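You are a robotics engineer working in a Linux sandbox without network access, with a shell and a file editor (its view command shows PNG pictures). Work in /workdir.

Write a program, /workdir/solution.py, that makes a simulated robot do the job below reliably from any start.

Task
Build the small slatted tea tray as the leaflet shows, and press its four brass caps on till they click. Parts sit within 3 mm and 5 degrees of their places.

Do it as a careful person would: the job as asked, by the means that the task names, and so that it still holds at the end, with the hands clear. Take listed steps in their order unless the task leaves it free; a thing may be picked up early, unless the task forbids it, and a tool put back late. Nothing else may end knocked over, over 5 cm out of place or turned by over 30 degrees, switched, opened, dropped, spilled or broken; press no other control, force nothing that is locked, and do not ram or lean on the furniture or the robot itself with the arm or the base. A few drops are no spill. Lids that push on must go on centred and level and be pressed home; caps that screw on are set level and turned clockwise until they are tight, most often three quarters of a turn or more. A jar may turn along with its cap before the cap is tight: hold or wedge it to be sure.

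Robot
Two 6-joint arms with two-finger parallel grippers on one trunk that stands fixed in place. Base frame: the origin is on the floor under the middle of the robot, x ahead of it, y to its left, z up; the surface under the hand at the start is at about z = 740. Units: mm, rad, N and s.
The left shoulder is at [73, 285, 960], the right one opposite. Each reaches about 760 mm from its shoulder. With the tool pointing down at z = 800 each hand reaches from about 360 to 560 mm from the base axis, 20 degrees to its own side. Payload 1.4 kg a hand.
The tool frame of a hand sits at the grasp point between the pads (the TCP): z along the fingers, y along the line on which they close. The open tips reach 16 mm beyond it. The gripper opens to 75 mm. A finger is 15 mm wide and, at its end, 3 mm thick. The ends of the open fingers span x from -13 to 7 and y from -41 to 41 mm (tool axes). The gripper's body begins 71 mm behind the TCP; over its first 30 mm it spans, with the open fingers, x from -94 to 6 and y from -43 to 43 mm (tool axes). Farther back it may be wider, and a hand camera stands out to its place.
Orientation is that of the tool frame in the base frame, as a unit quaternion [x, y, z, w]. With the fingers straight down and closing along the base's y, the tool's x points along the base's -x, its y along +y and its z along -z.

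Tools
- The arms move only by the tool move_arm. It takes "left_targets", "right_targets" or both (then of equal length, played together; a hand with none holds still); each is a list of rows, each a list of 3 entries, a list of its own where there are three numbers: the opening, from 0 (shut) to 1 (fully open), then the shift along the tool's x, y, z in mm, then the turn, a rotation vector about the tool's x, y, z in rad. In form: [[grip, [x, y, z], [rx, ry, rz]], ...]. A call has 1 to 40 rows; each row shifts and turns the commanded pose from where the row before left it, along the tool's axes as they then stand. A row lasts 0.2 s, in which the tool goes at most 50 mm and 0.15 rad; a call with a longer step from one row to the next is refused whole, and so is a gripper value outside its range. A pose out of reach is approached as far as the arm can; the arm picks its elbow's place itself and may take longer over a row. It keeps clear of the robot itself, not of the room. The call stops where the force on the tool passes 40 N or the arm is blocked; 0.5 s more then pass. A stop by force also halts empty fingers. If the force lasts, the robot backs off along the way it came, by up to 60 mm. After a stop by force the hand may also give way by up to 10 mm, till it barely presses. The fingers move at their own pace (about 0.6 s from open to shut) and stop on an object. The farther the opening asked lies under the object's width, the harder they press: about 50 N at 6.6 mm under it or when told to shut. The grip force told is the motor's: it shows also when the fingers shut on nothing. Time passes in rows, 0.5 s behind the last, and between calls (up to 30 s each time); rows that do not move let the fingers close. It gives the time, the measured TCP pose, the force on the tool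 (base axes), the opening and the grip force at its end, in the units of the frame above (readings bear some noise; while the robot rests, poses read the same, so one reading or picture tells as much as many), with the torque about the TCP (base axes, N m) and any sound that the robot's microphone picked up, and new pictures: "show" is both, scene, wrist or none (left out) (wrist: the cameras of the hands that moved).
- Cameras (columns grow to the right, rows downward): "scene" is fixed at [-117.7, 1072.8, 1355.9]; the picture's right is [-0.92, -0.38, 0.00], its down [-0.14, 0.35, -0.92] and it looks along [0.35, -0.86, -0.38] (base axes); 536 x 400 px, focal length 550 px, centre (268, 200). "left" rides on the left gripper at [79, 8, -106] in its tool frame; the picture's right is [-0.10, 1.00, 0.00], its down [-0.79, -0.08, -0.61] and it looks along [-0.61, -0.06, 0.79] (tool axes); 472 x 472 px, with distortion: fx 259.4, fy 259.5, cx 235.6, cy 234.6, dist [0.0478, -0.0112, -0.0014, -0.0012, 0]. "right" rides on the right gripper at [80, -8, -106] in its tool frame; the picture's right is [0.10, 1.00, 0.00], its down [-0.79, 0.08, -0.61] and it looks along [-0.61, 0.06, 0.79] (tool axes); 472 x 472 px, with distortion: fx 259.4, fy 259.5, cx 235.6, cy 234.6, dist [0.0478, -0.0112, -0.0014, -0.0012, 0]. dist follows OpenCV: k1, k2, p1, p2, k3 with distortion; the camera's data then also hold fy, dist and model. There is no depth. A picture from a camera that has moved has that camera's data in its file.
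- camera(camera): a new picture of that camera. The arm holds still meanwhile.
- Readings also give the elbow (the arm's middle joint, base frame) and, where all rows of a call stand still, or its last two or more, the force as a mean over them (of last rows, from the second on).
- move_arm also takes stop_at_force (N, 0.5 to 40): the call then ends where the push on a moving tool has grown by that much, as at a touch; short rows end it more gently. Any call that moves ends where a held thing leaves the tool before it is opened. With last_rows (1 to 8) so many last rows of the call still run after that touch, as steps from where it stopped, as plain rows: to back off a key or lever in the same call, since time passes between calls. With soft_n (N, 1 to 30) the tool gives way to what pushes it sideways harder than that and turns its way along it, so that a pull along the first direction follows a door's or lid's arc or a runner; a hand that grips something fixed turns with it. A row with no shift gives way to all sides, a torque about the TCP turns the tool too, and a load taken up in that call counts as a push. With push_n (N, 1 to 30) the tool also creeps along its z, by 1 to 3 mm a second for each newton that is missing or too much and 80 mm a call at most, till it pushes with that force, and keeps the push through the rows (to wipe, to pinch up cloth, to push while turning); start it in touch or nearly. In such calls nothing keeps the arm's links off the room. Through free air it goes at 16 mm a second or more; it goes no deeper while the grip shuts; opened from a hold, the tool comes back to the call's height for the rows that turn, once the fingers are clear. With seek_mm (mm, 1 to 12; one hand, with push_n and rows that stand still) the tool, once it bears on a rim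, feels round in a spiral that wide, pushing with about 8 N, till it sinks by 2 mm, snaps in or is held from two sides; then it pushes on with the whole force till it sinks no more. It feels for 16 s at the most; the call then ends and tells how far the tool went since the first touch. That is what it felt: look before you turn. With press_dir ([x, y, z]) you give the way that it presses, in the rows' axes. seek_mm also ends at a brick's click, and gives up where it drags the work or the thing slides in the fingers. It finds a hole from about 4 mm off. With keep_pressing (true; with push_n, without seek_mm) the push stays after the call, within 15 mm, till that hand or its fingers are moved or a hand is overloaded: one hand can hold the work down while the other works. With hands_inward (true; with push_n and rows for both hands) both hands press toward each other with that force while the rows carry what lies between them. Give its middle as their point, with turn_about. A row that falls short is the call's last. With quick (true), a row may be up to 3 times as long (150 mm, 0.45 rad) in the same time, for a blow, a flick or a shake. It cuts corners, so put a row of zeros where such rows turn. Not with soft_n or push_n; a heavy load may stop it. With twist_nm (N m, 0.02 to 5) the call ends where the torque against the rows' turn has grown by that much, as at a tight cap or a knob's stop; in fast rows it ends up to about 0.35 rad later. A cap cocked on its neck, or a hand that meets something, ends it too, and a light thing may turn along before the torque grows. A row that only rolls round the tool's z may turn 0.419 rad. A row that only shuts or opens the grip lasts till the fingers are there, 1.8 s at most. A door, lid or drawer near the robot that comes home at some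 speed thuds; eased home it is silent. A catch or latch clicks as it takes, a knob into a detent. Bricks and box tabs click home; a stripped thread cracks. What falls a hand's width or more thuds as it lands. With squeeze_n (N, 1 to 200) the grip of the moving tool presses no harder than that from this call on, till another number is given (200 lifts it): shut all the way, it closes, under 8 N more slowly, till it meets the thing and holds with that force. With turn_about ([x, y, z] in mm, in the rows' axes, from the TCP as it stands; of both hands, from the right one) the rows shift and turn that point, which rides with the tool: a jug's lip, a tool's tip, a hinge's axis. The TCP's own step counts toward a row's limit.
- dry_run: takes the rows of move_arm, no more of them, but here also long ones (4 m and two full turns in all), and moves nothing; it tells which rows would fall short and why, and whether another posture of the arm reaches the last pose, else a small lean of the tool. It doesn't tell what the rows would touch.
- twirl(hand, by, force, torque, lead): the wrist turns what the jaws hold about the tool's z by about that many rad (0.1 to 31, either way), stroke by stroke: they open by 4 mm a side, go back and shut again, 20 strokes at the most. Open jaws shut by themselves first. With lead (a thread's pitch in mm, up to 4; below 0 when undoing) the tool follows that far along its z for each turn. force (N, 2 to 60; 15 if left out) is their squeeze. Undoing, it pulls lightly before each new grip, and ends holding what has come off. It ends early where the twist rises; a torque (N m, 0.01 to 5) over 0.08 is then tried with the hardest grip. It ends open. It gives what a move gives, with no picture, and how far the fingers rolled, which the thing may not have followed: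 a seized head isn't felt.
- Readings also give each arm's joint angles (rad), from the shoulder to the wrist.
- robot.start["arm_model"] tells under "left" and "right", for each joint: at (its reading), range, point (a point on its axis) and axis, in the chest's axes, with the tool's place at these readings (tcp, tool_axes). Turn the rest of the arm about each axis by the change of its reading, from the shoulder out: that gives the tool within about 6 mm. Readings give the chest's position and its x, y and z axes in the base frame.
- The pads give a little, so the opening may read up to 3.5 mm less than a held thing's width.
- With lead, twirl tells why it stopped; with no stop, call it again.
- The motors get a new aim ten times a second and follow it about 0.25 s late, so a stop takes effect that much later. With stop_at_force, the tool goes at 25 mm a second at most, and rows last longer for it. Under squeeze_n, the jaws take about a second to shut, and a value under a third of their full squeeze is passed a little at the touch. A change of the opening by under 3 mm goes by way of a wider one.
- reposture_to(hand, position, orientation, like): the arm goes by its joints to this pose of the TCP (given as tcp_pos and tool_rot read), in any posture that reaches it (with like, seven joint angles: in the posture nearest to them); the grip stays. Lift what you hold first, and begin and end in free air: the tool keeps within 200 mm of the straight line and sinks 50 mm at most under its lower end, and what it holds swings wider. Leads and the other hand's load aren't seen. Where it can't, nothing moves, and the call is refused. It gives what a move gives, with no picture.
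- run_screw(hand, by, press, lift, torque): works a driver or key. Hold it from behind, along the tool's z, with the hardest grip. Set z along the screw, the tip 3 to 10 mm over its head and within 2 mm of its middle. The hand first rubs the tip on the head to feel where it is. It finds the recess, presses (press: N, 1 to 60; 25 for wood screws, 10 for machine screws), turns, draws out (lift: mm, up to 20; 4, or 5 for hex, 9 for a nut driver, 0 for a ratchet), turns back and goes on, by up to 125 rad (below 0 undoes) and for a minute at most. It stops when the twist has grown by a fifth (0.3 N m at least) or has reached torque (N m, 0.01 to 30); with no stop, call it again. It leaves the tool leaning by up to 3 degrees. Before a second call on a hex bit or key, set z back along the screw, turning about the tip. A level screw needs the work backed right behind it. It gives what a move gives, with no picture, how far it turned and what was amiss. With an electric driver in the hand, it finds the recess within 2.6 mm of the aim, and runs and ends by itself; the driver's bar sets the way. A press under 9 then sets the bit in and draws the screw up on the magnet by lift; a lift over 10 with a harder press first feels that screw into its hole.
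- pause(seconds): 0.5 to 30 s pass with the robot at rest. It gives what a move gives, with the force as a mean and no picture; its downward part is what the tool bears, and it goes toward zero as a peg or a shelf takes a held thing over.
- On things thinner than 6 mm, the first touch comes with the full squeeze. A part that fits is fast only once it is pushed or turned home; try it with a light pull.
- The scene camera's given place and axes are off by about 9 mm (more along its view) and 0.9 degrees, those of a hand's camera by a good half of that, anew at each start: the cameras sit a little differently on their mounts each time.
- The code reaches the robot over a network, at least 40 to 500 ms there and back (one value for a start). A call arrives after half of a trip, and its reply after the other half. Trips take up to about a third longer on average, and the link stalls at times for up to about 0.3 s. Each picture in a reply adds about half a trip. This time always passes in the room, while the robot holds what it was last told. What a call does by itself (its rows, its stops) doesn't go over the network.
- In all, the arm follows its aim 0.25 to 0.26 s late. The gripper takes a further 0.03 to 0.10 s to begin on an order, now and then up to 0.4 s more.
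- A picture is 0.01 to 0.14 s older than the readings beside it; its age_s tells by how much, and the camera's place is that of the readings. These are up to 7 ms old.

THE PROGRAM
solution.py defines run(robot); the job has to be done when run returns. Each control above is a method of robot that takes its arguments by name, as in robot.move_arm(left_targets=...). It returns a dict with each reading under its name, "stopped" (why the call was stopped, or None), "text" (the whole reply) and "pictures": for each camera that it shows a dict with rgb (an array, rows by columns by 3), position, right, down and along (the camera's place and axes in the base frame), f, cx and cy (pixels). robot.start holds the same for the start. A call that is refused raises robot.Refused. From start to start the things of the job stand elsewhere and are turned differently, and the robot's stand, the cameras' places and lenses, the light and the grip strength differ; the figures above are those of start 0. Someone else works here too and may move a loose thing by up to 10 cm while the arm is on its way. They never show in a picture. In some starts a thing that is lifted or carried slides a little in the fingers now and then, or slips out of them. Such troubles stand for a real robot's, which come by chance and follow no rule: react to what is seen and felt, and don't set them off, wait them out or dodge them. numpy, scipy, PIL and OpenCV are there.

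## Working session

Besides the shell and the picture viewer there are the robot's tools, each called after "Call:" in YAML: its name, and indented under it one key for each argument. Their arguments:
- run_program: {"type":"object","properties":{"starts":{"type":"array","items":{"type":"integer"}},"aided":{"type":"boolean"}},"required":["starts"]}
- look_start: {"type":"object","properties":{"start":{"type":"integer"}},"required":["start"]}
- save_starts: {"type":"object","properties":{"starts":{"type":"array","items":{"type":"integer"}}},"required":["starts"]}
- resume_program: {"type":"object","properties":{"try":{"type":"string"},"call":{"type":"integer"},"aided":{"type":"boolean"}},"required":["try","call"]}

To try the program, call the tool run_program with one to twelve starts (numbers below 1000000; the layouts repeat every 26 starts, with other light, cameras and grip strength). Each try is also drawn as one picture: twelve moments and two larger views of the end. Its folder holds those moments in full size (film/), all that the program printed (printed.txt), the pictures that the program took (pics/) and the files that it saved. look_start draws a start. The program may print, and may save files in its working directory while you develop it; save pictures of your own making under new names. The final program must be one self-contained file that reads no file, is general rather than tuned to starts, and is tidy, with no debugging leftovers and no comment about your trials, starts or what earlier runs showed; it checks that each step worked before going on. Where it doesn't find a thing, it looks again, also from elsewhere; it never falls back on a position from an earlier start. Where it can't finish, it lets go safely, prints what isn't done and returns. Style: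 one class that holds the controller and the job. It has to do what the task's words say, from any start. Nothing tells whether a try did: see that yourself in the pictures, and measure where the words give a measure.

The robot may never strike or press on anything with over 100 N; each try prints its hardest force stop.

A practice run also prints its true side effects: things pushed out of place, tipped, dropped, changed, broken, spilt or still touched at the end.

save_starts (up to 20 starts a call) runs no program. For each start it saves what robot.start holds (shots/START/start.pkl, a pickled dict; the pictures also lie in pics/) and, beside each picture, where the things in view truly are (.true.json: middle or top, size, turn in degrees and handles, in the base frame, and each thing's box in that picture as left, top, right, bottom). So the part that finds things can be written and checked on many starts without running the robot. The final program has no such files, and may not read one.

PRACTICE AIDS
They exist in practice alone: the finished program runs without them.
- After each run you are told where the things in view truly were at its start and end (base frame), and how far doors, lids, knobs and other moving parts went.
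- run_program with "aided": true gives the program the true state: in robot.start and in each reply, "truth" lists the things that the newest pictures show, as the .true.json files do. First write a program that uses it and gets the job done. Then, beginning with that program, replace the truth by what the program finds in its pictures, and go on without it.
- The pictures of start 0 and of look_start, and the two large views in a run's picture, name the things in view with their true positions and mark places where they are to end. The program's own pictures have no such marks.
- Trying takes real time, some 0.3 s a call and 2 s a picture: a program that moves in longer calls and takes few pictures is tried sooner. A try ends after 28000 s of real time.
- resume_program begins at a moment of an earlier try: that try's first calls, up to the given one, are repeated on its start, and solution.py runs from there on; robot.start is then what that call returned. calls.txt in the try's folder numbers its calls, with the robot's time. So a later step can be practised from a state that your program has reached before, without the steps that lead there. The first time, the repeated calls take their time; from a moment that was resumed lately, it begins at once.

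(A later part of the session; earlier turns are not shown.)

```bash
cd /workdir; cat src/d_grips.py
```

```text
# ---------------------------------------------------------------- grips and seats

TABLE, FULL_OPENING = 740.0, 75.0
STAND_FRONT, STAND_HEIGHT = 165.0, 845.0
PAD = np.array([0.0, 0.0, 9.0])
LEANS = np.radians(np.arange(-36, 43, 6))
SIDES = np.radians([0, -8, 8, -16, 16, -24, 24, -32, 32, -40, 40, -48, 48])

# Where the pads may take a part: x, y, the turn of the tool, the width there, the tips' height, and a price.
HOLDS = {'frame': [(x, y, 0, 12, 30, 0) for x in (-30, 0, 30) for y in (-70, 70)]
         + [(x, 0, ROUND, 14, 30, 0.5) for x in (-107, 107)],
         'pan': [(0, 0, 0, 12, 8, 0), (0, 0, ROUND, 50, 8, 0.3)],
         'bearer': [(0, 0, 0, 10, 5, 0), (-21, 0, 0, 10, 5, 0.2), (-42, 0, 0, 10, 5, 1), (21, 0, 0, 10, 5, 2),
                    (-60, 0, 0, 10, 4, 8)],
         'slat': [(-25, 0, 0, 14, 7, 0), (-40, 0, 0, 14, 7, 0.5), (-75, 0, 0, 14, 7, 2.5), (0, 0, 0, 14, 7, 1.5),
                  (35, 0, 0, 14, 7, 4)],
         'rail': [(0, 0, 0, 24, 3, 0), (-20, 0, 0, 24, 3, 0.4), (20, 0, 0, 24, 3, 1)],
         'cap': [(0, 0, 0, 16, 4.8, 0)],
         'fallen bearer': [(0, 7, ROUND, 6, 1.5, 0), (0, 7, -ROUND, 6, 1.5, 0)]
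         + [(x, 0, turn, 18, 2, 0) for x in (-40, 0, 40) for turn in (0, np.pi)],
         'fallen cap': [(2, 0, 0, 16, 2, 0), (2, 0, np.pi, 16, 2, 0)],
         'upturned cap': [(0, 0, 0, 16, 3, 0)]}


def hand_points(opening):
    """Points on the finger tips, and on the rest of the hand, in the tool's axes."""
    tips = [(5, 1.5, 14.3), (-8.4, 1.5, 11.4), (6, 5, 0), (-18, 3, 0)]
    fingers = [(6, 7.5, -14), (-30, 5, -14), (6, 16, -36), (-22, 13, -36), (-49, 10, -36), (6, 27, -61), (-32, 24, -61),
               (-70, 20, -61)]
    tips, fingers = [np.vstack([(np.array(points) + Y * opening / 2) * (1, sign, 1) for sign in (1, -1)])
                     for points in (tips, fingers)]
    body = [(x, y, -71) for x in (6, -27, -61, -94) for y in (-50, -17, 17, 50)]
    body += [(x, y, z) for x in (6, -94) for y in (-50, 50) for z in (-100, -130)]
    camera = [(x, y, z) for x, z in ((50, -100), (96, -93), (110, -111)) for y in (-30, 0, 30)]
    return tips, np.vstack([fingers, body, camera])


def gripping_pose(x, y, turn, width, tip_height, lean, side):
    """The tool's pose in the axes of a part. With a lean to the side the part rolls into the closing pads."""
    attitude = rotation(rotation(Z * turn)[:, 0] * side) @ tool_attitude(turn, lean)
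    lowest = (hand_points(opening_for(width, side))[0] @ attitude.T)[:, 2].min()
    height = max(tip_height - 16 * abs(np.sin(side)), 1.5) - lowest
    pad = attitude @ PAD
    inward = rotation(Z * turn)[:, 1] * np.tan(side) * (tip_height + 4 - height - pad[2])
    return pose(np.r_[(np.array([x, y, 0]) - pad + inward)[:2], height], attitude)


def opening_for(width, side=0.0):
    return width + 14 - 2 * abs(np.sin(side))


def grips_of(kind):
    """All grips on a kind of part. Their tool poses are indexed by grip, lean to the side, and turn of the part.

    A part that lies the wrong way is turned with a grip that leans far one way now, and the other way afterwards.
    """
    count = 24 if SHAPES[kind].axis[2] ** 2 > 0.5 else 1 if kind in TURNED else 2
    turns = np.array([flat_pose(0, 0, 0, yaw) for yaw in np.arange(count) * 2 * np.pi / count])
    sides = SIDES[:1] if kind in ('frame', 'pan') else SIDES
    holds = [(hold, lean) for hold in HOLDS[kind] for lean in LEANS]
    tools = np.array([[turns @ gripping_pose(*hold[:5], lean, side) for side in sides] for hold, lean in holds])
    grips = Record(tools=tools, turns=turns, sides=sides, widths=np.array([hold[3] for hold, _ in holds], float),
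                   prices=np.array([hold[5] + ((lean - 0.05) / 0.4) ** 2 for hold, lean in holds]))
    if kind in TURNED:
        after = (inverse(TURNED[kind][1]) @ tools[:, 0, 0])[:, 2, :3]
        lean = np.arctan2(-after[:, 0], -after[:, 2])
        excess = np.maximum(lean - LEANS[-1], LEANS[0] - lean)
        grips.turning = np.where((excess < 0.35) & (np.abs(after[:, 1]) < 0.1), (excess / 0.15) ** 2, np.inf)
    return grips


GRIPS = {kind: grips_of(kind) for kind in HOLDS}


def make_seats():
    """The places of the parts in the frame, in the leaflet's order; entry is how far above its seat a part goes in.

    The outer slats come first: between the wall and a neighbour there is no room to open the fingers.
    """
    seats = [('pan', 0, 0, 7.5, 0, 38.5)]
    seats += [('bearer', x, 0, 23, ROUND, 23) for x in (POCKET_X, -POCKET_X)]
    seats += [('slat', 0, y, 32, 0, 14) for y in np.array([-2.5, 2.5, -1.5, 1.5, -0.5, 0.5]) * SLAT_PITCH]
    seats += [('rail', x, 0, RIM_HEIGHT, ROUND, 20) for x in (PIN_X, -PIN_X)]
    seats += [('cap', PIN_X * a, PIN_Y * b, RIM_HEIGHT + 12, 0, 8) for a, b in SIGNS]
    return [Record(kind=kind, place=flat_pose(x, y, z, yaw), entry=entry, filled=False)
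            for kind, x, y, z, yaw, entry in seats]


def tray_shape(seats):
    """The frame with the parts that are in it."""
    bare = SHAPES['frame']
    shapes = [bare] + [moved(SHAPES[seat.kind], seat.place) for seat in seats if seat.filled]
    return make_shape(bare.colour, [shape.pieces for shape in shapes if shape.colour == bare.colour],
                      np.vstack([shape.boxes for shape in shapes]), vivid=bare.vivid)


# The ways in which a part seen from afar may turn out to lie, each with a turn about the vertical.
LIES = {'cap': [('cap', 0), ('upturned cap', 0)] + [('fallen cap', yaw) for yaw in np.arange(12) * np.pi / 6],
        'bearer': [('bearer', 0), ('fallen bearer', 0), ('fallen bearer', np.pi)]}


def plain_kind(kind):
    return kind.split()[-1]


# How a part is felt into its seat, stage by stage. One bottom corner, the toe, leads. A stage gives the toe's offset
# from the seat's mouth (along, across, up), the part's roll and pitch in degrees, the force that the toe is to exert
# (along, across, up) and that of the other end (across, up). A tilted part has room to spare in a tight opening.
STIR = [(x, y, -2, 0, 0, 0, 0, -0.4, 0, -0.4) for x, y in ((0, 0), (2.5, 0), (0, 2.5), (-3, 0), (0, -2.5), (2.5, 0), (0, 0))]
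ENTRIES = {'pan': STIR + [(0, 0, -12, 0, 0, 0, 0, -0.5, 0, -0.5)],
           'bearer': [(-2.7, -3, -4.6, 20, 4, 0, 0, 0, 0, 0),
                      (-2.7, -3, -4.6, 20, 4, 0, 0, -0.7, 0, 0),
                      (1.5, -2.5, -4.6, 20, 4, 0, 0, -0.7, 0, 0),
                      (1.5, -2.5, -4.6, 20, 3, 1.7, 0, -0.7, 0, 0),
                      (1.5, -2.5, -4.6, 20, 0, 1.7, 0, -0.7, 0, -0.7),
                      (0.5, -0.5, -4.6, 20, 0, 0.7, 2.2, -0.8, 0.5, -0.8),
                      (0, -0.5, -4.6, 17, 0, 0.3, 0.7, -0.8, 2.4, -0.8),
                      (0, 0, -5, 12, 0, 0, 2, -0.8, 1, -0.8),
                      (0, 0, -5.5, 7, 0, 0, 1, -0.8, 2.2, -0.8),
                      (0, 0, -7, 0, 0, 0, 1.2, -1, 1.2, -1),
                      (0, 0, -11, 0, 0, 0, 0, -0.7, 0, -0.7)],
           'slat': [(-3.5, 0, -4.5, 0, 3, 0, 0, 0, 0, 0),
                    (1, 0, -4.5, 0, 2.5, 0.8, 0, 0, 0, 0),
                    (1, 0, -5, 0, 0, 0.8, 0, -0.3, 0, -0.3),
                    (0, 0, -8, 0, 0, 0, 0, -0.4, 0, -0.4),
                    (0, 2.5, -9, 0, 0, 0, 0.3, -0.4, 0.3, -0.4),
                    (0, -2.5, -10, 0, 0, 0, -0.3, -0.4, -0.3, -0.4),
                    (0, 0, -14, 0, 0, 0, 0, -0.8, 0, -0.8)],
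           'rail': STIR + [(0, 0, -11, 0, 0, 0, 0, -0.7, 0, -0.7)],
           'cap': STIR + [(0, 0, -4, 0, 0, 0, 0, -0.8, 0, -0.8)]}
ENTERED = {'pan': 7.0, 'bearer': 5.5, 'slat': 10.0, 'rail': 5.5, 'cap': 2.0}
AIMS = [(0, 0), (0, 0), (1.8, 0), (-1.8, 0), (0, 1.4), (0, -1.4), (3.3, 0), (-3.3, 0)]


def corners_of(kind):
    length, width, height = SIZES[kind]
    return np.vstack([rectangle(length / 2, width / 2, z) for z in (0, height)])


def outline_of(kind):
    corners = corners_of(kind)
    return np.vstack([np.linspace(a, b, 9) for a, b in zip(corners[:4], corners[[1, 2, 3, 0]])])


def levelled(place):
    return flat_pose(*place[:3, 3], heading(place))


def grasping_pose(place, tool):
    """The tool's pose for a grip on a part that may lie aslant: level, at the part's height there."""
    level = levelled(place)
    return raised(level @ tool, apply(place, tool[:3, 3] * (1, 1, 0))[2] - level[2, 3])


def squared(hold, kind):
    """How a part that lay so in the tool's axes sits once the pads have closed on it."""
    height = SIZES[kind][2]
    middle, across = apply(hold, Z * height / 2), hold[1, :3]
    if len(GRIPS[kind].turns) > 2:
        hold = hold @ flat_pose(0, 0, 0, np.arctan2(-across[0], across[1]))
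    axis = hold[:3, np.abs(hold[1, :2]).argmax()]
    axis = axis * np.sign(axis[1])
    matrix = rotation(unit(np.cross(axis, Y)) * np.arccos(min(axis[1], 1))) @ hold[:3, :3]
    return pose(middle * (1, 0, 1) - matrix[:, 2] * height / 2, matrix)


def turned_about(point, turn):
    return pose(point, rotation(turn)) @ pose(-point)


def relief(ground, things):
    """How high everything on the table stands: as it is, and broadened for sparse points to be checked against."""
    fine = (TABLE + np.maximum(ground.boards * BOARD[2], ground.rise)).astype(np.float32)
    for thing in things:
        for bounds in thing.shape.boxes:
            corners = apply(thing.place, box_corners(bounds))
            outline = cv2.convexHull(np.round((corners[:, :2] - ground.low) / CELL).astype(np.int32))
            top = cv2.fillConvexPoly(np.zeros_like(fine), outline, float(corners[:, 2].max()))
            np.maximum(fine, top, out=fine)
    return Record(low=ground.low, fine=fine, broad=cv2.dilate(fine, disc(20)))


def clearance(heights, layer, tools, points):
    """How far the lowest of some points that ride with the tool stays above a layer of the relief."""
    points = riding(tools, points)
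    return (points[..., 2] - cells(heights, layer, points)).min(-1)


def stand_gap(hand, joints, points):
    """How far some points that ride with the tool stay ahead of the plate under the arms, as it is and as it reads."""
    plain = forward(hand.root, joints)
    points = np.concatenate([riding(plain, points), riding(tool_pose(hand, joints), points)], -2)
    return (points[..., 0] - STAND_FRONT + 2 * np.maximum(np.abs(points[..., 2] - STAND_HEIGHT) - 25, 0)).min(-1)


def resting(heights, kind, place):
    """Both ends of a part's bottom, and how far they are above where they would rest on the relief."""
    along = np.linspace(-0.48, 0.48, 24) * max(SIZES[kind][0] * (SIZES[kind][0] > 20), 2)
    points = apply(place, np.outer(along, X))
    levels = cells(heights, heights.fine, points)
    slope = (levels[12:] - levels[:12, None]) / (along[12:] - along[:12, None])
    middle = levels[12:] - slope * along[12:]
    return np.outer(along[::23], X), points[::23, 2] - middle.max() - slope.flat[middle.argmax()] * along[::23]


def settle(heights, part, eye):
    """Corrects a part that is seen just off what it lies on; a picture tells least well how far away it is."""
    ends, gaps = resting(heights, part.kind, part.place)
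    if -6 < gaps.min() and gaps.max() < 3.5:
        ray, up = np.r_[unit(apply(inverse(part.place), eye)), 0, 0, 0], part.place[2, :3]
        doubt = part.doubt + 2.5 ** 2 * np.outer(ray, ray) + doubt_of(0, (0, 0.5, 0))
        matrix = np.c_[[up, up], np.cross(ends, up)]
        part.place = part.place @ from_step(-doubt @ matrix.T @ np.linalg.solve(matrix @ doubt @ matrix.T + np.eye(2), gaps))


def level_spots(ground, taken, kind, random, count=120):
    """Some places where a part would lie flat, on the table or on a board, clear of the cells that are taken."""
    length, width, _ = SIZES[kind]
    x, y, yaw = random.uniform((STAND_FRONT + 40, -450, -np.pi), (580, 450, np.pi), (6000, 3)).T[..., None]
    along, across = np.reshape(np.meshgrid(*[np.linspace(-size / 2, size / 2, int(size / 12) + 2)
                                             for size in (length, width)]), (2, -1))
    points = np.stack([x + along * np.cos(yaw) - across * np.sin(yaw), y + along * np.sin(yaw) + across * np.cos(yaw)], -1)
    boards = cv2.blur(ground.boards.astype(np.float32), (11, 11))
    under = cells(ground, boards, points)
    level = (under.min(1) > 0.99) | (under.max(1) < 0.01)
    free = ~cells(ground, cv2.dilate(taken.astype(np.uint8), disc(36)), points).any(1)
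    return np.array([flat_pose(x[index, 0], y[index, 0], TABLE + BOARD[2] * under[index, 0], yaw[index, 0])
                     for index in np.flatnonzero(level & free)[:count]]).reshape(-1, 4, 4)


def sliding_ways(ground, start, random, count=40):
    """Some ways to slide the frame to the robot's front past the boards, each with the least gap on it."""
    length, width, _ = SIZES['frame']
    walls = (ground.boards | ground.other | ~ground.table) & ~covered(ground, start, length + 4, width + 4)
    room, outline = cv2.distanceTransform((~walls).astype(np.uint8), cv2.DIST_L2, 3) * CELL, outline_of('frame')
    ways = []
    for x, y, turn in random.uniform((360, -90, -0.7), (490, 90, 0.7), (6000, 3)):
        goal = flat_pose(x, y, start[2, 3], heading(start) + turn)
        if len(ways) < count and cells(ground, room, apply(goal, outline)).min() > 0:
            way = between(start, goal, 7)
            ways.append((way, min(cells(ground, room, apply(place, outline)).min() for place in way[1:])))
            ways = [(way, gap) for way, gap in ways if gap > 0]
    return ways
```

```bash
cd /workdir; sed -n 1,420p src/e_job.py
```

```text
# ---------------------------------------------------------------- the job

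FRICTION = np.array([5.5, 17.0, 8.0, 6.0, 9.0, 7.0]) / 1000
STIFFNESS = np.array([80.0, 80.0, 80.0, 10.0, 10.0, 10.0]) * 1000
RUN_UP = np.array([22.0, 0.0, 22.0, -20.0, -30.0, 28.0]) / 1000
PARKED = (40, 230, 0)
SURVEY = [PARKED, (0, 200, 0), (-45, 230, 0), (-42, 400, 10), (-3, 380, 8), (32, 400, 10), (20, 535, 25),
          (-8, 535, 25), (-35, 535, 25)]
MAP_LOW, MAP_HIGH = (60, -720), (900, 720)
REGRIP = 3.5  # the cost of putting a part down and taking it anew
SETBACKS = 30
PUSHED = doubt_of((3, 3, 0.5), (0.1, 0.1, 1.5))  # how the frame may shift on the table
SETTLED = doubt_of((0.5, 0.2, 0.25), (0.2, 1, 0.2))  # how a part may shift in the fingers: as a rule, and when it slides
SLID = doubt_of((3, 0.3, 3), (0.5, 3, 0.5))


class TrayBuilder:
    """Drives the two arms and builds the tray. A step that fails raises RuntimeError and is tried anew."""

    def __init__(self, robot):
        self.robot = robot
        self.random = np.random.default_rng(0)
        self.hands = [self.make_hand(number, name) for number, name in enumerate(('left', 'right'))]
        self.seats = make_seats()
        self.parts, self.misses = [], []
        self.frame = self.ground = self.heights = self.lane = self.reply = None
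        self.clicked, self.troubles = False, 0

    # ------------------------------------------------------------ moving

    def make_hand(self, number, name):
        start, side = self.robot.start, 1 - 2 * number
        hand = Record(number=number, name=name, side=side, root=np.add(start['chest position'], (60, 300 * side, 0)),
                      errors=np.zeros(UNKNOWNS), trim=np.array([0, -0.006, 0, 0, 0, 0]), drift=np.zeros(6),
                      grip=1.0, held=None, parked=False, landings=0)
        self.read(hand, start)
        hand.aim, hand.goal = hand.reading, hand.joints
        picture = start['pictures'][name]
        axes = np.array([picture['right'], picture['down'], picture['along']]).T
        hand.given_mount = inverse(hand.reading) @ pose(picture['position'], axes)
        return hand

    def read(self, hand, reply):
        self.reply = reply
        for line in reply['text'].splitlines():
            if line.startswith('heard'):
                self.clicked = (self.clicked or 'snap' in line or 'click' in line) and 'pop' not in line
        hand.reading = pose(reply[hand.name + '_tcp_pos'], quaternion_matrix(reply[hand.name + '_tool_rot']))
        hand.joints, hand.width = solve(hand.root, hand.reading), reply[hand.name + '_gripper_width']
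        hand.tool = tool_pose(hand, hand.joints)

    def play(self, hand, path, look=False):
        """Moves along rows of joint angles, leading each joint by its friction; gives a view at the end if asked."""
        rows = []
        for joints in path:
            joints = self.off_stand(hand, joints)
            hand.drift = np.clip(hand.drift + (joints - hand.goal) / 0.002, -1, 1)
            hand.goal = joints
            start = hand.aim
            led = np.clip(joints + hand.trim + FRICTION * hand.drift, JOINT_LOW, JOINT_HIGH)
            whole = to_step(inverse(start) @ forward(hand.root, led))
            count = int(max(np.linalg.norm(whole[:3]) / 49, np.linalg.norm(whole[3:]) / 0.147)) + 1
            for number in range(count):
                step = to_step(inverse(hand.aim) @ start @ from_step(whole * (number + 1) / count))
                step = np.r_[step[:3].round(1), step[3:].round(3)]  # the robot rounds too, and would drift off
                hand.aim = hand.aim @ from_step(step)
                rows.append([hand.grip, step[:3].tolist(), step[3:].tolist()])
        while rows:
            batch, rows = rows[:40], rows[40:]
            show = 'wrist' if look and not rows else 'none'
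            self.read(hand, self.robot.move_arm(**{hand.name + '_targets': batch}, show=show))
            reason = self.reply['stopped'] or 'out of reach' in self.reply['text'] and 'a pose was out of reach'
            if reason:
                self.regain(hand)
                raise RuntimeError(f'the {hand.name} arm stopped: {reason}')
        return self.view(hand) if look else None

    def regain(self, hand):
        """After a stop the commanded pose is unknown: draw back a little, then command a pose outright."""
        step = to_step(inverse(hand.tool) @ tool_pose(hand, self.off_stand(hand, self.lifted(hand, hand.joints, 35)))) / 3
        self.read(hand, self.robot.move_arm(**{hand.name + '_targets': [[hand.grip, step[:3].tolist(), step[3:].tolist()]] * 3}))
        hand.aim, hand.goal = hand.reading, hand.joints
        self.robot.reposture_to(hand=hand.name, position=self.reply[hand.name + '_tcp_pos'],
                                orientation=self.reply[hand.name + '_tool_rot'], like=self.reply[hand.name + '_joint angles'])

    def view(self, hand):
        picture = self.reply['pictures'][hand.name]
        lens = Record(fx=picture['f'], fy=picture['fy'], cx=picture['cx'], cy=picture['cy'],
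                      dist=np.array(picture['dist'], float))
        view = Record(hand=hand, lens=lens, rgb=picture['rgb'], layers={}, joints=hand.joints, width=hand.width)
        self.orient(view)
        return view

    @staticmethod
    def orient(view):
        """Brings a view up to date with what is known of its hand's errors."""
        view.camera = camera_pose(view.hand, view.joints)
        view.free = gripper_mask(view.lens, view.rgb.shape[:2], mount_pose(view.hand), view.width, 3)

    def set_opening(self, hand, opening):
        hand.grip = float(np.clip(opening / FULL_OPENING, 0, 1))
        self.play(hand, [hand.goal])

    @staticmethod
    def lifted(hand, joints, height):
        return reachable(joints_for(hand, raised(tool_pose(hand, joints), height)))

    @staticmethod
    def extent(hand):
        """Points on the hand and its load, in the tool's axes."""
        load = [apply(hand.hold, outline_of(hand.held.kind))] if hand.held else []
        return np.vstack([*hand_points(hand.held_width if hand.held else hand.grip * FULL_OPENING), *load])

    def off_stand(self, hand, joints):
        """The same posture, or else one further ahead that keeps the hand and its load off the robot's stand."""
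        short = 9 - stand_gap(hand, joints, self.extent(hand))
        return reachable(joints_for(hand, pose(X * short) @ tool_pose(hand, joints))) if short > 0 else joints

    def headroom(self, hand, joints):
        """How far the hand and its load are above everything on the table."""
        tool = tool_pose(hand, joints)
        if self.heights is None:
            return tool[2, 3] - TABLE - 105
        return clearance(self.heights, self.heights.broad, tool, self.extent(hand))

    def route(self, hand, end):
        """Corners of a way to some joint angles that passes over everything, if need be with the arm drawn in."""
        def drawn_in(joints):
            return reachable(joints + max(1.35 - joints[2], 0) * np.array([0, -0.62, 1, -0.38, 0, 0]))

        start, best = hand.goal, None
        for stops in ([start, end], [start, drawn_in(start), drawn_in(end), end]):
            way = np.vstack([np.linspace(a, b, int(np.abs(b - a).max() / 0.05) + 2) for a, b in zip(stops, stops[1:])])
            way = [self.off_stand(hand, joints) for joints in way]
            needs = np.array([max(28 - self.headroom(hand, joints), 0) for joints in way])
            needs = np.array([needs[max(index - 2, 0):index + 3].max() for index in range(len(needs))])
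            if best is None or needs[1:-1].sum() + 300 < best[1][1:-1].sum():
                best = way, needs
        return [start] + [self.lifted(hand, joints, need) if need else joints for joints, need in zip(*best)] + [end]

    def travel(self, hand, joints, look=False):
        """Goes a long way, and ends with every joint coming from its usual side."""
        for other in self.hands:
            if other is not hand and not other.parked and hand.parked:
                self.park(other)
        hand.parked, hand.landings = False, 0
        before = reachable(joints - RUN_UP - (0, 0.04, 0, -0.04, 0, 0))
        return self.play(hand, paced(self.route(hand, before)) + [(before + joints) / 2, joints, joints], look)

    def lookout(self, hand, bearing, distance, lean):
        bearing = np.radians(bearing) * hand.side
        position = np.r_[hand.root[:2] + distance * np.array([np.cos(bearing), np.sin(bearing)]), TABLE + 210]
        return reachable(solve(hand.root, pose(position, tool_attitude(bearing, np.radians(lean)))))

    def park(self, hand):
        hand.parked = False
        self.travel(hand, self.lookout(hand, *PARKED))
        hand.parked = True

    def column(self, hand, tool, start, end, stride=8.0):
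        """Rows straight up or down between two heights above a pose."""
        heights = np.linspace(start, end, int(abs(end - start) / stride) + 2)[1:]
        return [reachable(joints_for(hand, raised(tool, height))) for height in heights]

    def land(self, hand, tool, tolerance=0.7, rise=20.0, look=False, tries=4):
        """Comes down to a pose in free air, again and again till the readings agree with it; the joints are sticky."""
        top = reachable(joints_for(hand, raised(tool, rise)))
        for attempt in range(tries):
            before = reachable(top - RUN_UP)
            corners = [hand.goal, self.lifted(hand, hand.goal, max(tool[2, 3] + rise - hand.tool[2, 3], 0)), before]
            self.play(hand, paced(corners) + [top] + self.column(hand, tool, rise, 0))
            miss = to_step(inverse(hand.tool) @ tool_pose(hand, hand.goal))
            across = np.linalg.norm((hand.tool[:3, :3] @ miss[:3]) * (1, 1, 0.5)) + 40 * np.linalg.norm(miss[3:])
            if across < tolerance + 0.1 * attempt:
                break
            hand.landings += 1
            hand.trim = np.clip(hand.trim + max(0.8 / hand.landings, 0.3) * (hand.goal - hand.joints), -0.035, 0.035)
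        return self.play(hand, [hand.goal], True) if look else None

    def rise(self, hand, height, look=False):
        return self.play(hand, self.column(hand, tool_pose(hand, hand.goal), 0, height, 12.0), look)

    # ------------------------------------------------------------ getting to know the robot and the table

    def calibrate(self):
        """Finds the frame, and learns the errors of both arms and cameras from views of the fingers and of it."""
        for hand in sorted(self.hands, key=lambda hand: abs(hand.tool[1, 3])):
            self.park(hand)
        sightings, views = [], []
        for hand in self.hands:
            views += self.survey(hand)
            sightings += self.sight_fingers(hand)
        middle, spread = np.r_[np.zeros(2 * UNKNOWNS), TABLE], np.r_[HAND_SPREAD, HAND_SPREAD, 1.5]
        values, _ = self.adopt(sightings, middle, middle, spread)
        for view in views:
            self.orient(view)
        start = self.spot_frame(views, ['red'], 1)[0]
        middle, values, spread = np.r_[middle, start], np.r_[values, start], np.r_[spread, 25, 25, 0.1]
        values, doubt = self.adopt(sightings, values, middle, spread)
        for hand in self.hands[::-1]:
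            for joints in self.viewpoints(hand, np.r_[values[-3:-1], TABLE + 33], 190, 8):
                view = self.travel(hand, joints, look=True)
                sighting = Record(hand=hand, stay=0, joints=view.joints)
                index = unknowns_of(sighting)
                guess = expected_place(sighting, values[index])
                _, matrix = slopes(lambda own: to_step(inverse(guess) @ expected_place(sighting, own)), values[index])
                near = matrix @ doubt[np.ix_(index, index)] @ matrix.T + 2 * carried(MODEL_DOUBT, inverse(guess))
                found = fit(view, SHAPES['frame'], guess, (near, 2 * near))
                if found.support > 0.75:
                    sighting.place = found.place
                    sighting.knowledge = weigh(found.knowledge, carried(MODEL_DOUBT, inverse(found.place)))
                    sightings.append(sighting)
                    values, doubt = self.adopt(sightings, values, middle, spread)
                views.append(view)
            if sum(sighting.hand is hand and sighting.misfit < 60 for sighting in sightings) < 6:
                raise RuntimeError(f'the {hand.name} camera has not seen the frame well enough')
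        self.frame = make_thing('frame', flat_pose(*values[-3:-1], values[-4], values[-1]))
        for view in views:
            self.orient(view)
        return views

    def adopt(self, sightings, values, middle, spread):
        values, doubt = adjust(sightings, values, middle, spread)
        for hand in self.hands:
            hand.errors = values[hand.number * UNKNOWNS:][:UNKNOWNS]
            hand.tool = tool_pose(hand, hand.joints)
        return values, doubt

    def survey(self, hand):
        hand.grip = 0.0
        return [self.travel(hand, self.lookout(hand, *station), look=True) for station in SURVEY]

    def sight_fingers(self, hand):
        sightings = []
        self.travel(hand, self.lookout(hand, -3, 400, 8))
        for opening in (34.0, FULL_OPENING):
            self.set_opening(hand, opening)
            view = self.play(hand, [hand.goal], look=True)
            view.free[3:int(0.68 * len(view.free)), 3:-3] = True
            near = carried(np.diag(HAND_SPREAD[6:12] ** 2), hand.given_mount)
            found = fit(view, finger_shape(view.width), inverse(hand.given_mount), (near, 2 * near))
            sightings.append(Record(hand=hand, stay=None, place=found.place,
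                                    knowledge=weigh(found.knowledge, doubt_of(0.4, 0.3))))
        hand.grip = 0.0
        return sightings

    @staticmethod
    def spot_frame(views, colours, count):
        ground = table_map(views, TABLE + 30, (160, -400), (800, 400))
        layer = np.max([ground.layers[colour] for colour in colours], 0)
        patches = find_patches(ground, layer, *SIZES['frame'][:2], 30, count)
        if not patches:
            raise RuntimeError('the frame is not in sight')
        return patches

    def look_round(self):
        """Surveys the table anew, and finds the frame again."""
        views = [view for hand in sorted(self.hands, key=lambda hand: hand.parked) for view in self.survey(hand)]
        last, found = heading(self.frame.place), []
        colours = ['red', 'tan', 'black'] if self.seats[0].filled else ['red']
        for x, y, yaw in [(*self.frame.place[:2, 3], last)] + self.spot_frame(views, colours, 3):
            frame = make_thing('frame', flat_pose(x, y, TABLE, last + (yaw - last + ROUND) % np.pi - ROUND))
            frame.shape, frame.moves = self.frame.shape, self.frame.moves
            self.examine(views, frame, [])
            found.append(frame)
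        frame = max(found, key=lambda frame: frame.score)
        if frame.score < 0.7:
            raise RuntimeError('the frame is not in sight')
        self.frame = frame
        return views

    def viewpoints(self, hand, centre, distance, count):
        """Postures, as unlike as may be, from which the hand's camera looks at a point from about some distance."""
        bearing, choice = np.arctan2(*(centre - hand.root)[1::-1]), []
        for number in range(12000):
            attitude = tool_attitude(*self.random.uniform((bearing - 1.7, -0.3, -0.45), (bearing + 1.7, 0.55, 0.45)))
            ray = attitude @ (-0.28, 0, 0.96)
            eye = centre - ray * distance * self.random.uniform(1, 1.5 + number / 3000)
            tool = pose(eye - attitude @ hand.given_mount[:3, 3], attitude)
            joints = joints_for(hand, tool)
            if joint_room(joints) > 0.1 and min(self.headroom(hand, joints), stand_gap(hand, joints, self.extent(hand))) > 22:
                choice.append(np.r_[joints, ray])
            if len(choice) == 150:
                break
        if not choice:
            return []
        choice = np.array(choice)
        chosen = [choice[np.argmax(choice[:, 5])]]
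        while len(chosen) < count:
            apart = np.linalg.norm((choice[:, None] - chosen) * (2, 1, 1, 1, 1, 0.6, 2, 2, 2), axis=2).min(1)
            chosen.append(choice[np.argmax(apart)])
        return sorted(np.array(chosen)[:, :6], key=lambda joints: joints[5])

    def close_views(self, centre, distance, count):
        """Looks at a point from several sides with the hand that is best placed for it."""
        hand = min(self.hands, key=lambda hand: np.linalg.norm(centre - hand.root) + 80 * hand.parked)
        hand.grip = 0.0
        for joints in self.viewpoints(hand, centre, distance, count):
            yield self.travel(hand, joints, look=True)

    def take_stock(self, views):
        """Finds the loose parts that are still needed, and maps the table."""
        for view in views:
            view.free = view.free & ~silhouette(view, self.frame)
        ground = table_map(views, TABLE + 10, MAP_LOW, MAP_HIGH)
        self.parts = []
        ground.table = table_top(ground)
        free = ground.table & ~covered(ground, self.frame.place, *SIZES['frame'][:2])
        self.gather(ground, views, ['pan'], free)
        lay_of_land(ground, self.things())
        self.gather(ground, views, ['slat', 'rail', 'bearer', 'cap'], free & ~ground.other)
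        ground.blocked = blocked_cells(ground, self.things())
        self.ground = ground
        self.update_heights()

    def gather(self, ground, views, kinds, region):
        """Adds the best sightings of some kinds to the parts; of two that lie in the same place the better stays."""
        wanted = {kind: len(self.open_seats(kind)) for kind in kinds}
        found = [make_thing(kind, flat_pose(x, y, TABLE + 4, yaw)) for kind in kinds if wanted[kind]
                 for x, y, yaw in find_patches(ground, ground.layers[SHAPES[kind].colour] * region, *SIZES[kind][:2],
                                               14 if kind == 'pan' else 10, wanted[kind] + (1 if kind == 'pan' else 4))]
        for part in found:
            self.examine(views, part, [self.frame])
            if part.kind in ('slat', 'rail'):
                part.score += 0.15 * (ends_shown(ground, part) - 0.5)
            part.score -= 0.1 * sum(miss.kind == part.kind and overlap(part, miss) for miss in self.misses)
        for part in sorted(found, key=lambda part: -part.score):
            if part.score > 0.45 and wanted[part.kind] and not any(overlap(part, other) for other in self.things()):
                wanted[part.kind] -= 1
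                self.parts.append(part)

    def examine(self, views, thing, others):
        """Fits a thing in the two views that show its place best, and scores it."""
        for view in best_views(views, thing.kind, thing.place)[:2]:
            doubt = thing.doubt + 3 * carried(MODEL_DOUBT, inverse(thing.place) @ view.camera)
            thing.score += self.observe(view, thing, (doubt, 2 * doubt), others, 0.55).merit / 2

    def identify(self, part):
        """Tells from close by which way up a part lies."""
        kind, others = plain_kind(part.kind), self.things(part)
        middle = apply(part.place, Z * SIZES[part.kind][2] / 2)
        views = list(self.close_views(middle, 85 + SIZES[kind][0] / 2, 4))
        options = []
        for lie, yaw in LIES[kind]:
            option = make_thing(lie, flat_pose(*middle - Z * SIZES[lie][2] / 2, heading(part.place) + yaw))
            for view in views:
                doubt = option.doubt + doubt_of(1.5, 0.4)
                found = self.observe(view, option, (doubt, 2 * doubt), others, 0.6)
                option.score += evidence(view, lie, found.place)
            options.append(option)
        best = max(options, key=lambda option: option.score)
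        part.kind, part.shape, part.place, part.sure = best.kind, best.shape, best.place, True
        self.update_heights()

    @staticmethod
    def observe(view, thing, doubts, others, needed, margin=0.0):
        """Fits a thing in a view, where other things may hide it; it is put where it is seen if the fit is good."""
        guess = inverse(view.camera) @ thing.place
        blockers = [(inverse(thing.place) @ other.place, other.shape.boxes + [[-margin], [margin]]) for other in others]
        found = fit(view, thing.shape, guess, doubts, blockers)
        found.good = found.merit > needed
        if found.good:
            thing.place, thing.doubt = view.camera @ found.place, found.doubt
        return found

    def observe_loose(self, view, thing, doubt):
        if not self.observe(view, thing, (doubt, 2 * doubt), self.things(thing), 0.62).good:
            self.misses.append(thing)
            raise RuntimeError(f'the {thing.kind} is not where it was')
        if thing is not self.frame:
            settle(relief(self.ground, self.things(thing)), thing, view.camera[:3, 3])

    def observe_frame(self, view, doubt, *others):
        """Finds the frame anew, and tells how much of its outline is in sight."""
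        found = self.observe(view, self.frame, (doubt, doubt + PUSHED, doubt + 8 * PUSHED), others, 0.72, 1.0)
        if not found.good and found.seen > 40:
            raise RuntimeError('the frame is not where it was')
        return found.seen * found.good

    def observe_held(self, view, doubt=SETTLED):
        """Measures how the part sits in the fingers, and tells whether that is well; the doubt is in the tool's axes."""
        hand, part = view.hand, view.hand.held
        if hand.width < hand.held_width / 2:
            raise RuntimeError(f'the {part.kind} has left the fingers')
        part.place = hand.tool @ hand.hold
        shares, needed = ((0, 0.3), 0.45) if plain_kind(part.kind) == 'cap' else ((0, 1, 5), 0.6)
        found = self.observe(view, part, [carried(doubt + share * SLID, inverse(hand.hold)) for share in shares], [], needed)
        hand.hold = inverse(hand.tool) @ part.place
        tips = apply(inverse(hand.hold), hand_points(hand.width)[0])[:, 2].min()
        return found.good and (2.2 if part.kind == 'cap' else -0.5) < tips < SIZES[part.kind][2] - 3 and abs(hand.hold[1, 2]) < 0.1

    def things(self, *left_out):
        return [thing for thing in [self.frame] + self.parts
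                if not any(thing is other for other in left_out + tuple(hand.held for hand in self.hands))]

    def open_seats(self, kind):
        return [seat for seat in self.seats if seat.kind == plain_kind(kind) and not seat.filled]

    def update_heights(self):
        self.heights = relief(self.ground, self.things())

    # ------------------------------------------------------------ planning

    def pose_costs(self, hand, tools, openings, heights, seat=False):
        """What it costs the hand to be at some poses and to come down to them; openings go with the first axis."""
        joints = joints_for(hand, tools)
        room = np.minimum(joint_room(joints), joint_room(joints_for(hand, raised(tools, 30))))
        costs = np.where(room > 0.07, 2 * ramp(room, 0.3, 0.07) ** 2, np.inf)
        costs += (4 if seat else 1) * ramp(joints[..., 2], 1.05, 0.45) ** 2
        for opening in np.unique(openings):
            chosen = np.isfinite(costs) & (openings == opening).reshape(-1, *[1] * (costs.ndim - 1))
            ends, rest = hand_points(opening)
            gap = clearance(heights, heights.broad, tools[chosen], rest)
            costs[chosen] += np.where(gap > 0, 2 * ramp(gap, 10, 0) ** 2, np.inf)
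            if not seat:
                costs[chosen] += 8 * ramp(clearance(heights, heights.fine, tools[chosen], ends), -3, -12)
            chosen &= np.isfinite(costs) & (tools[..., 0, 3] < STAND_FRONT + 190)
            gap = stand_gap(hand, joints[chosen], rest)
```

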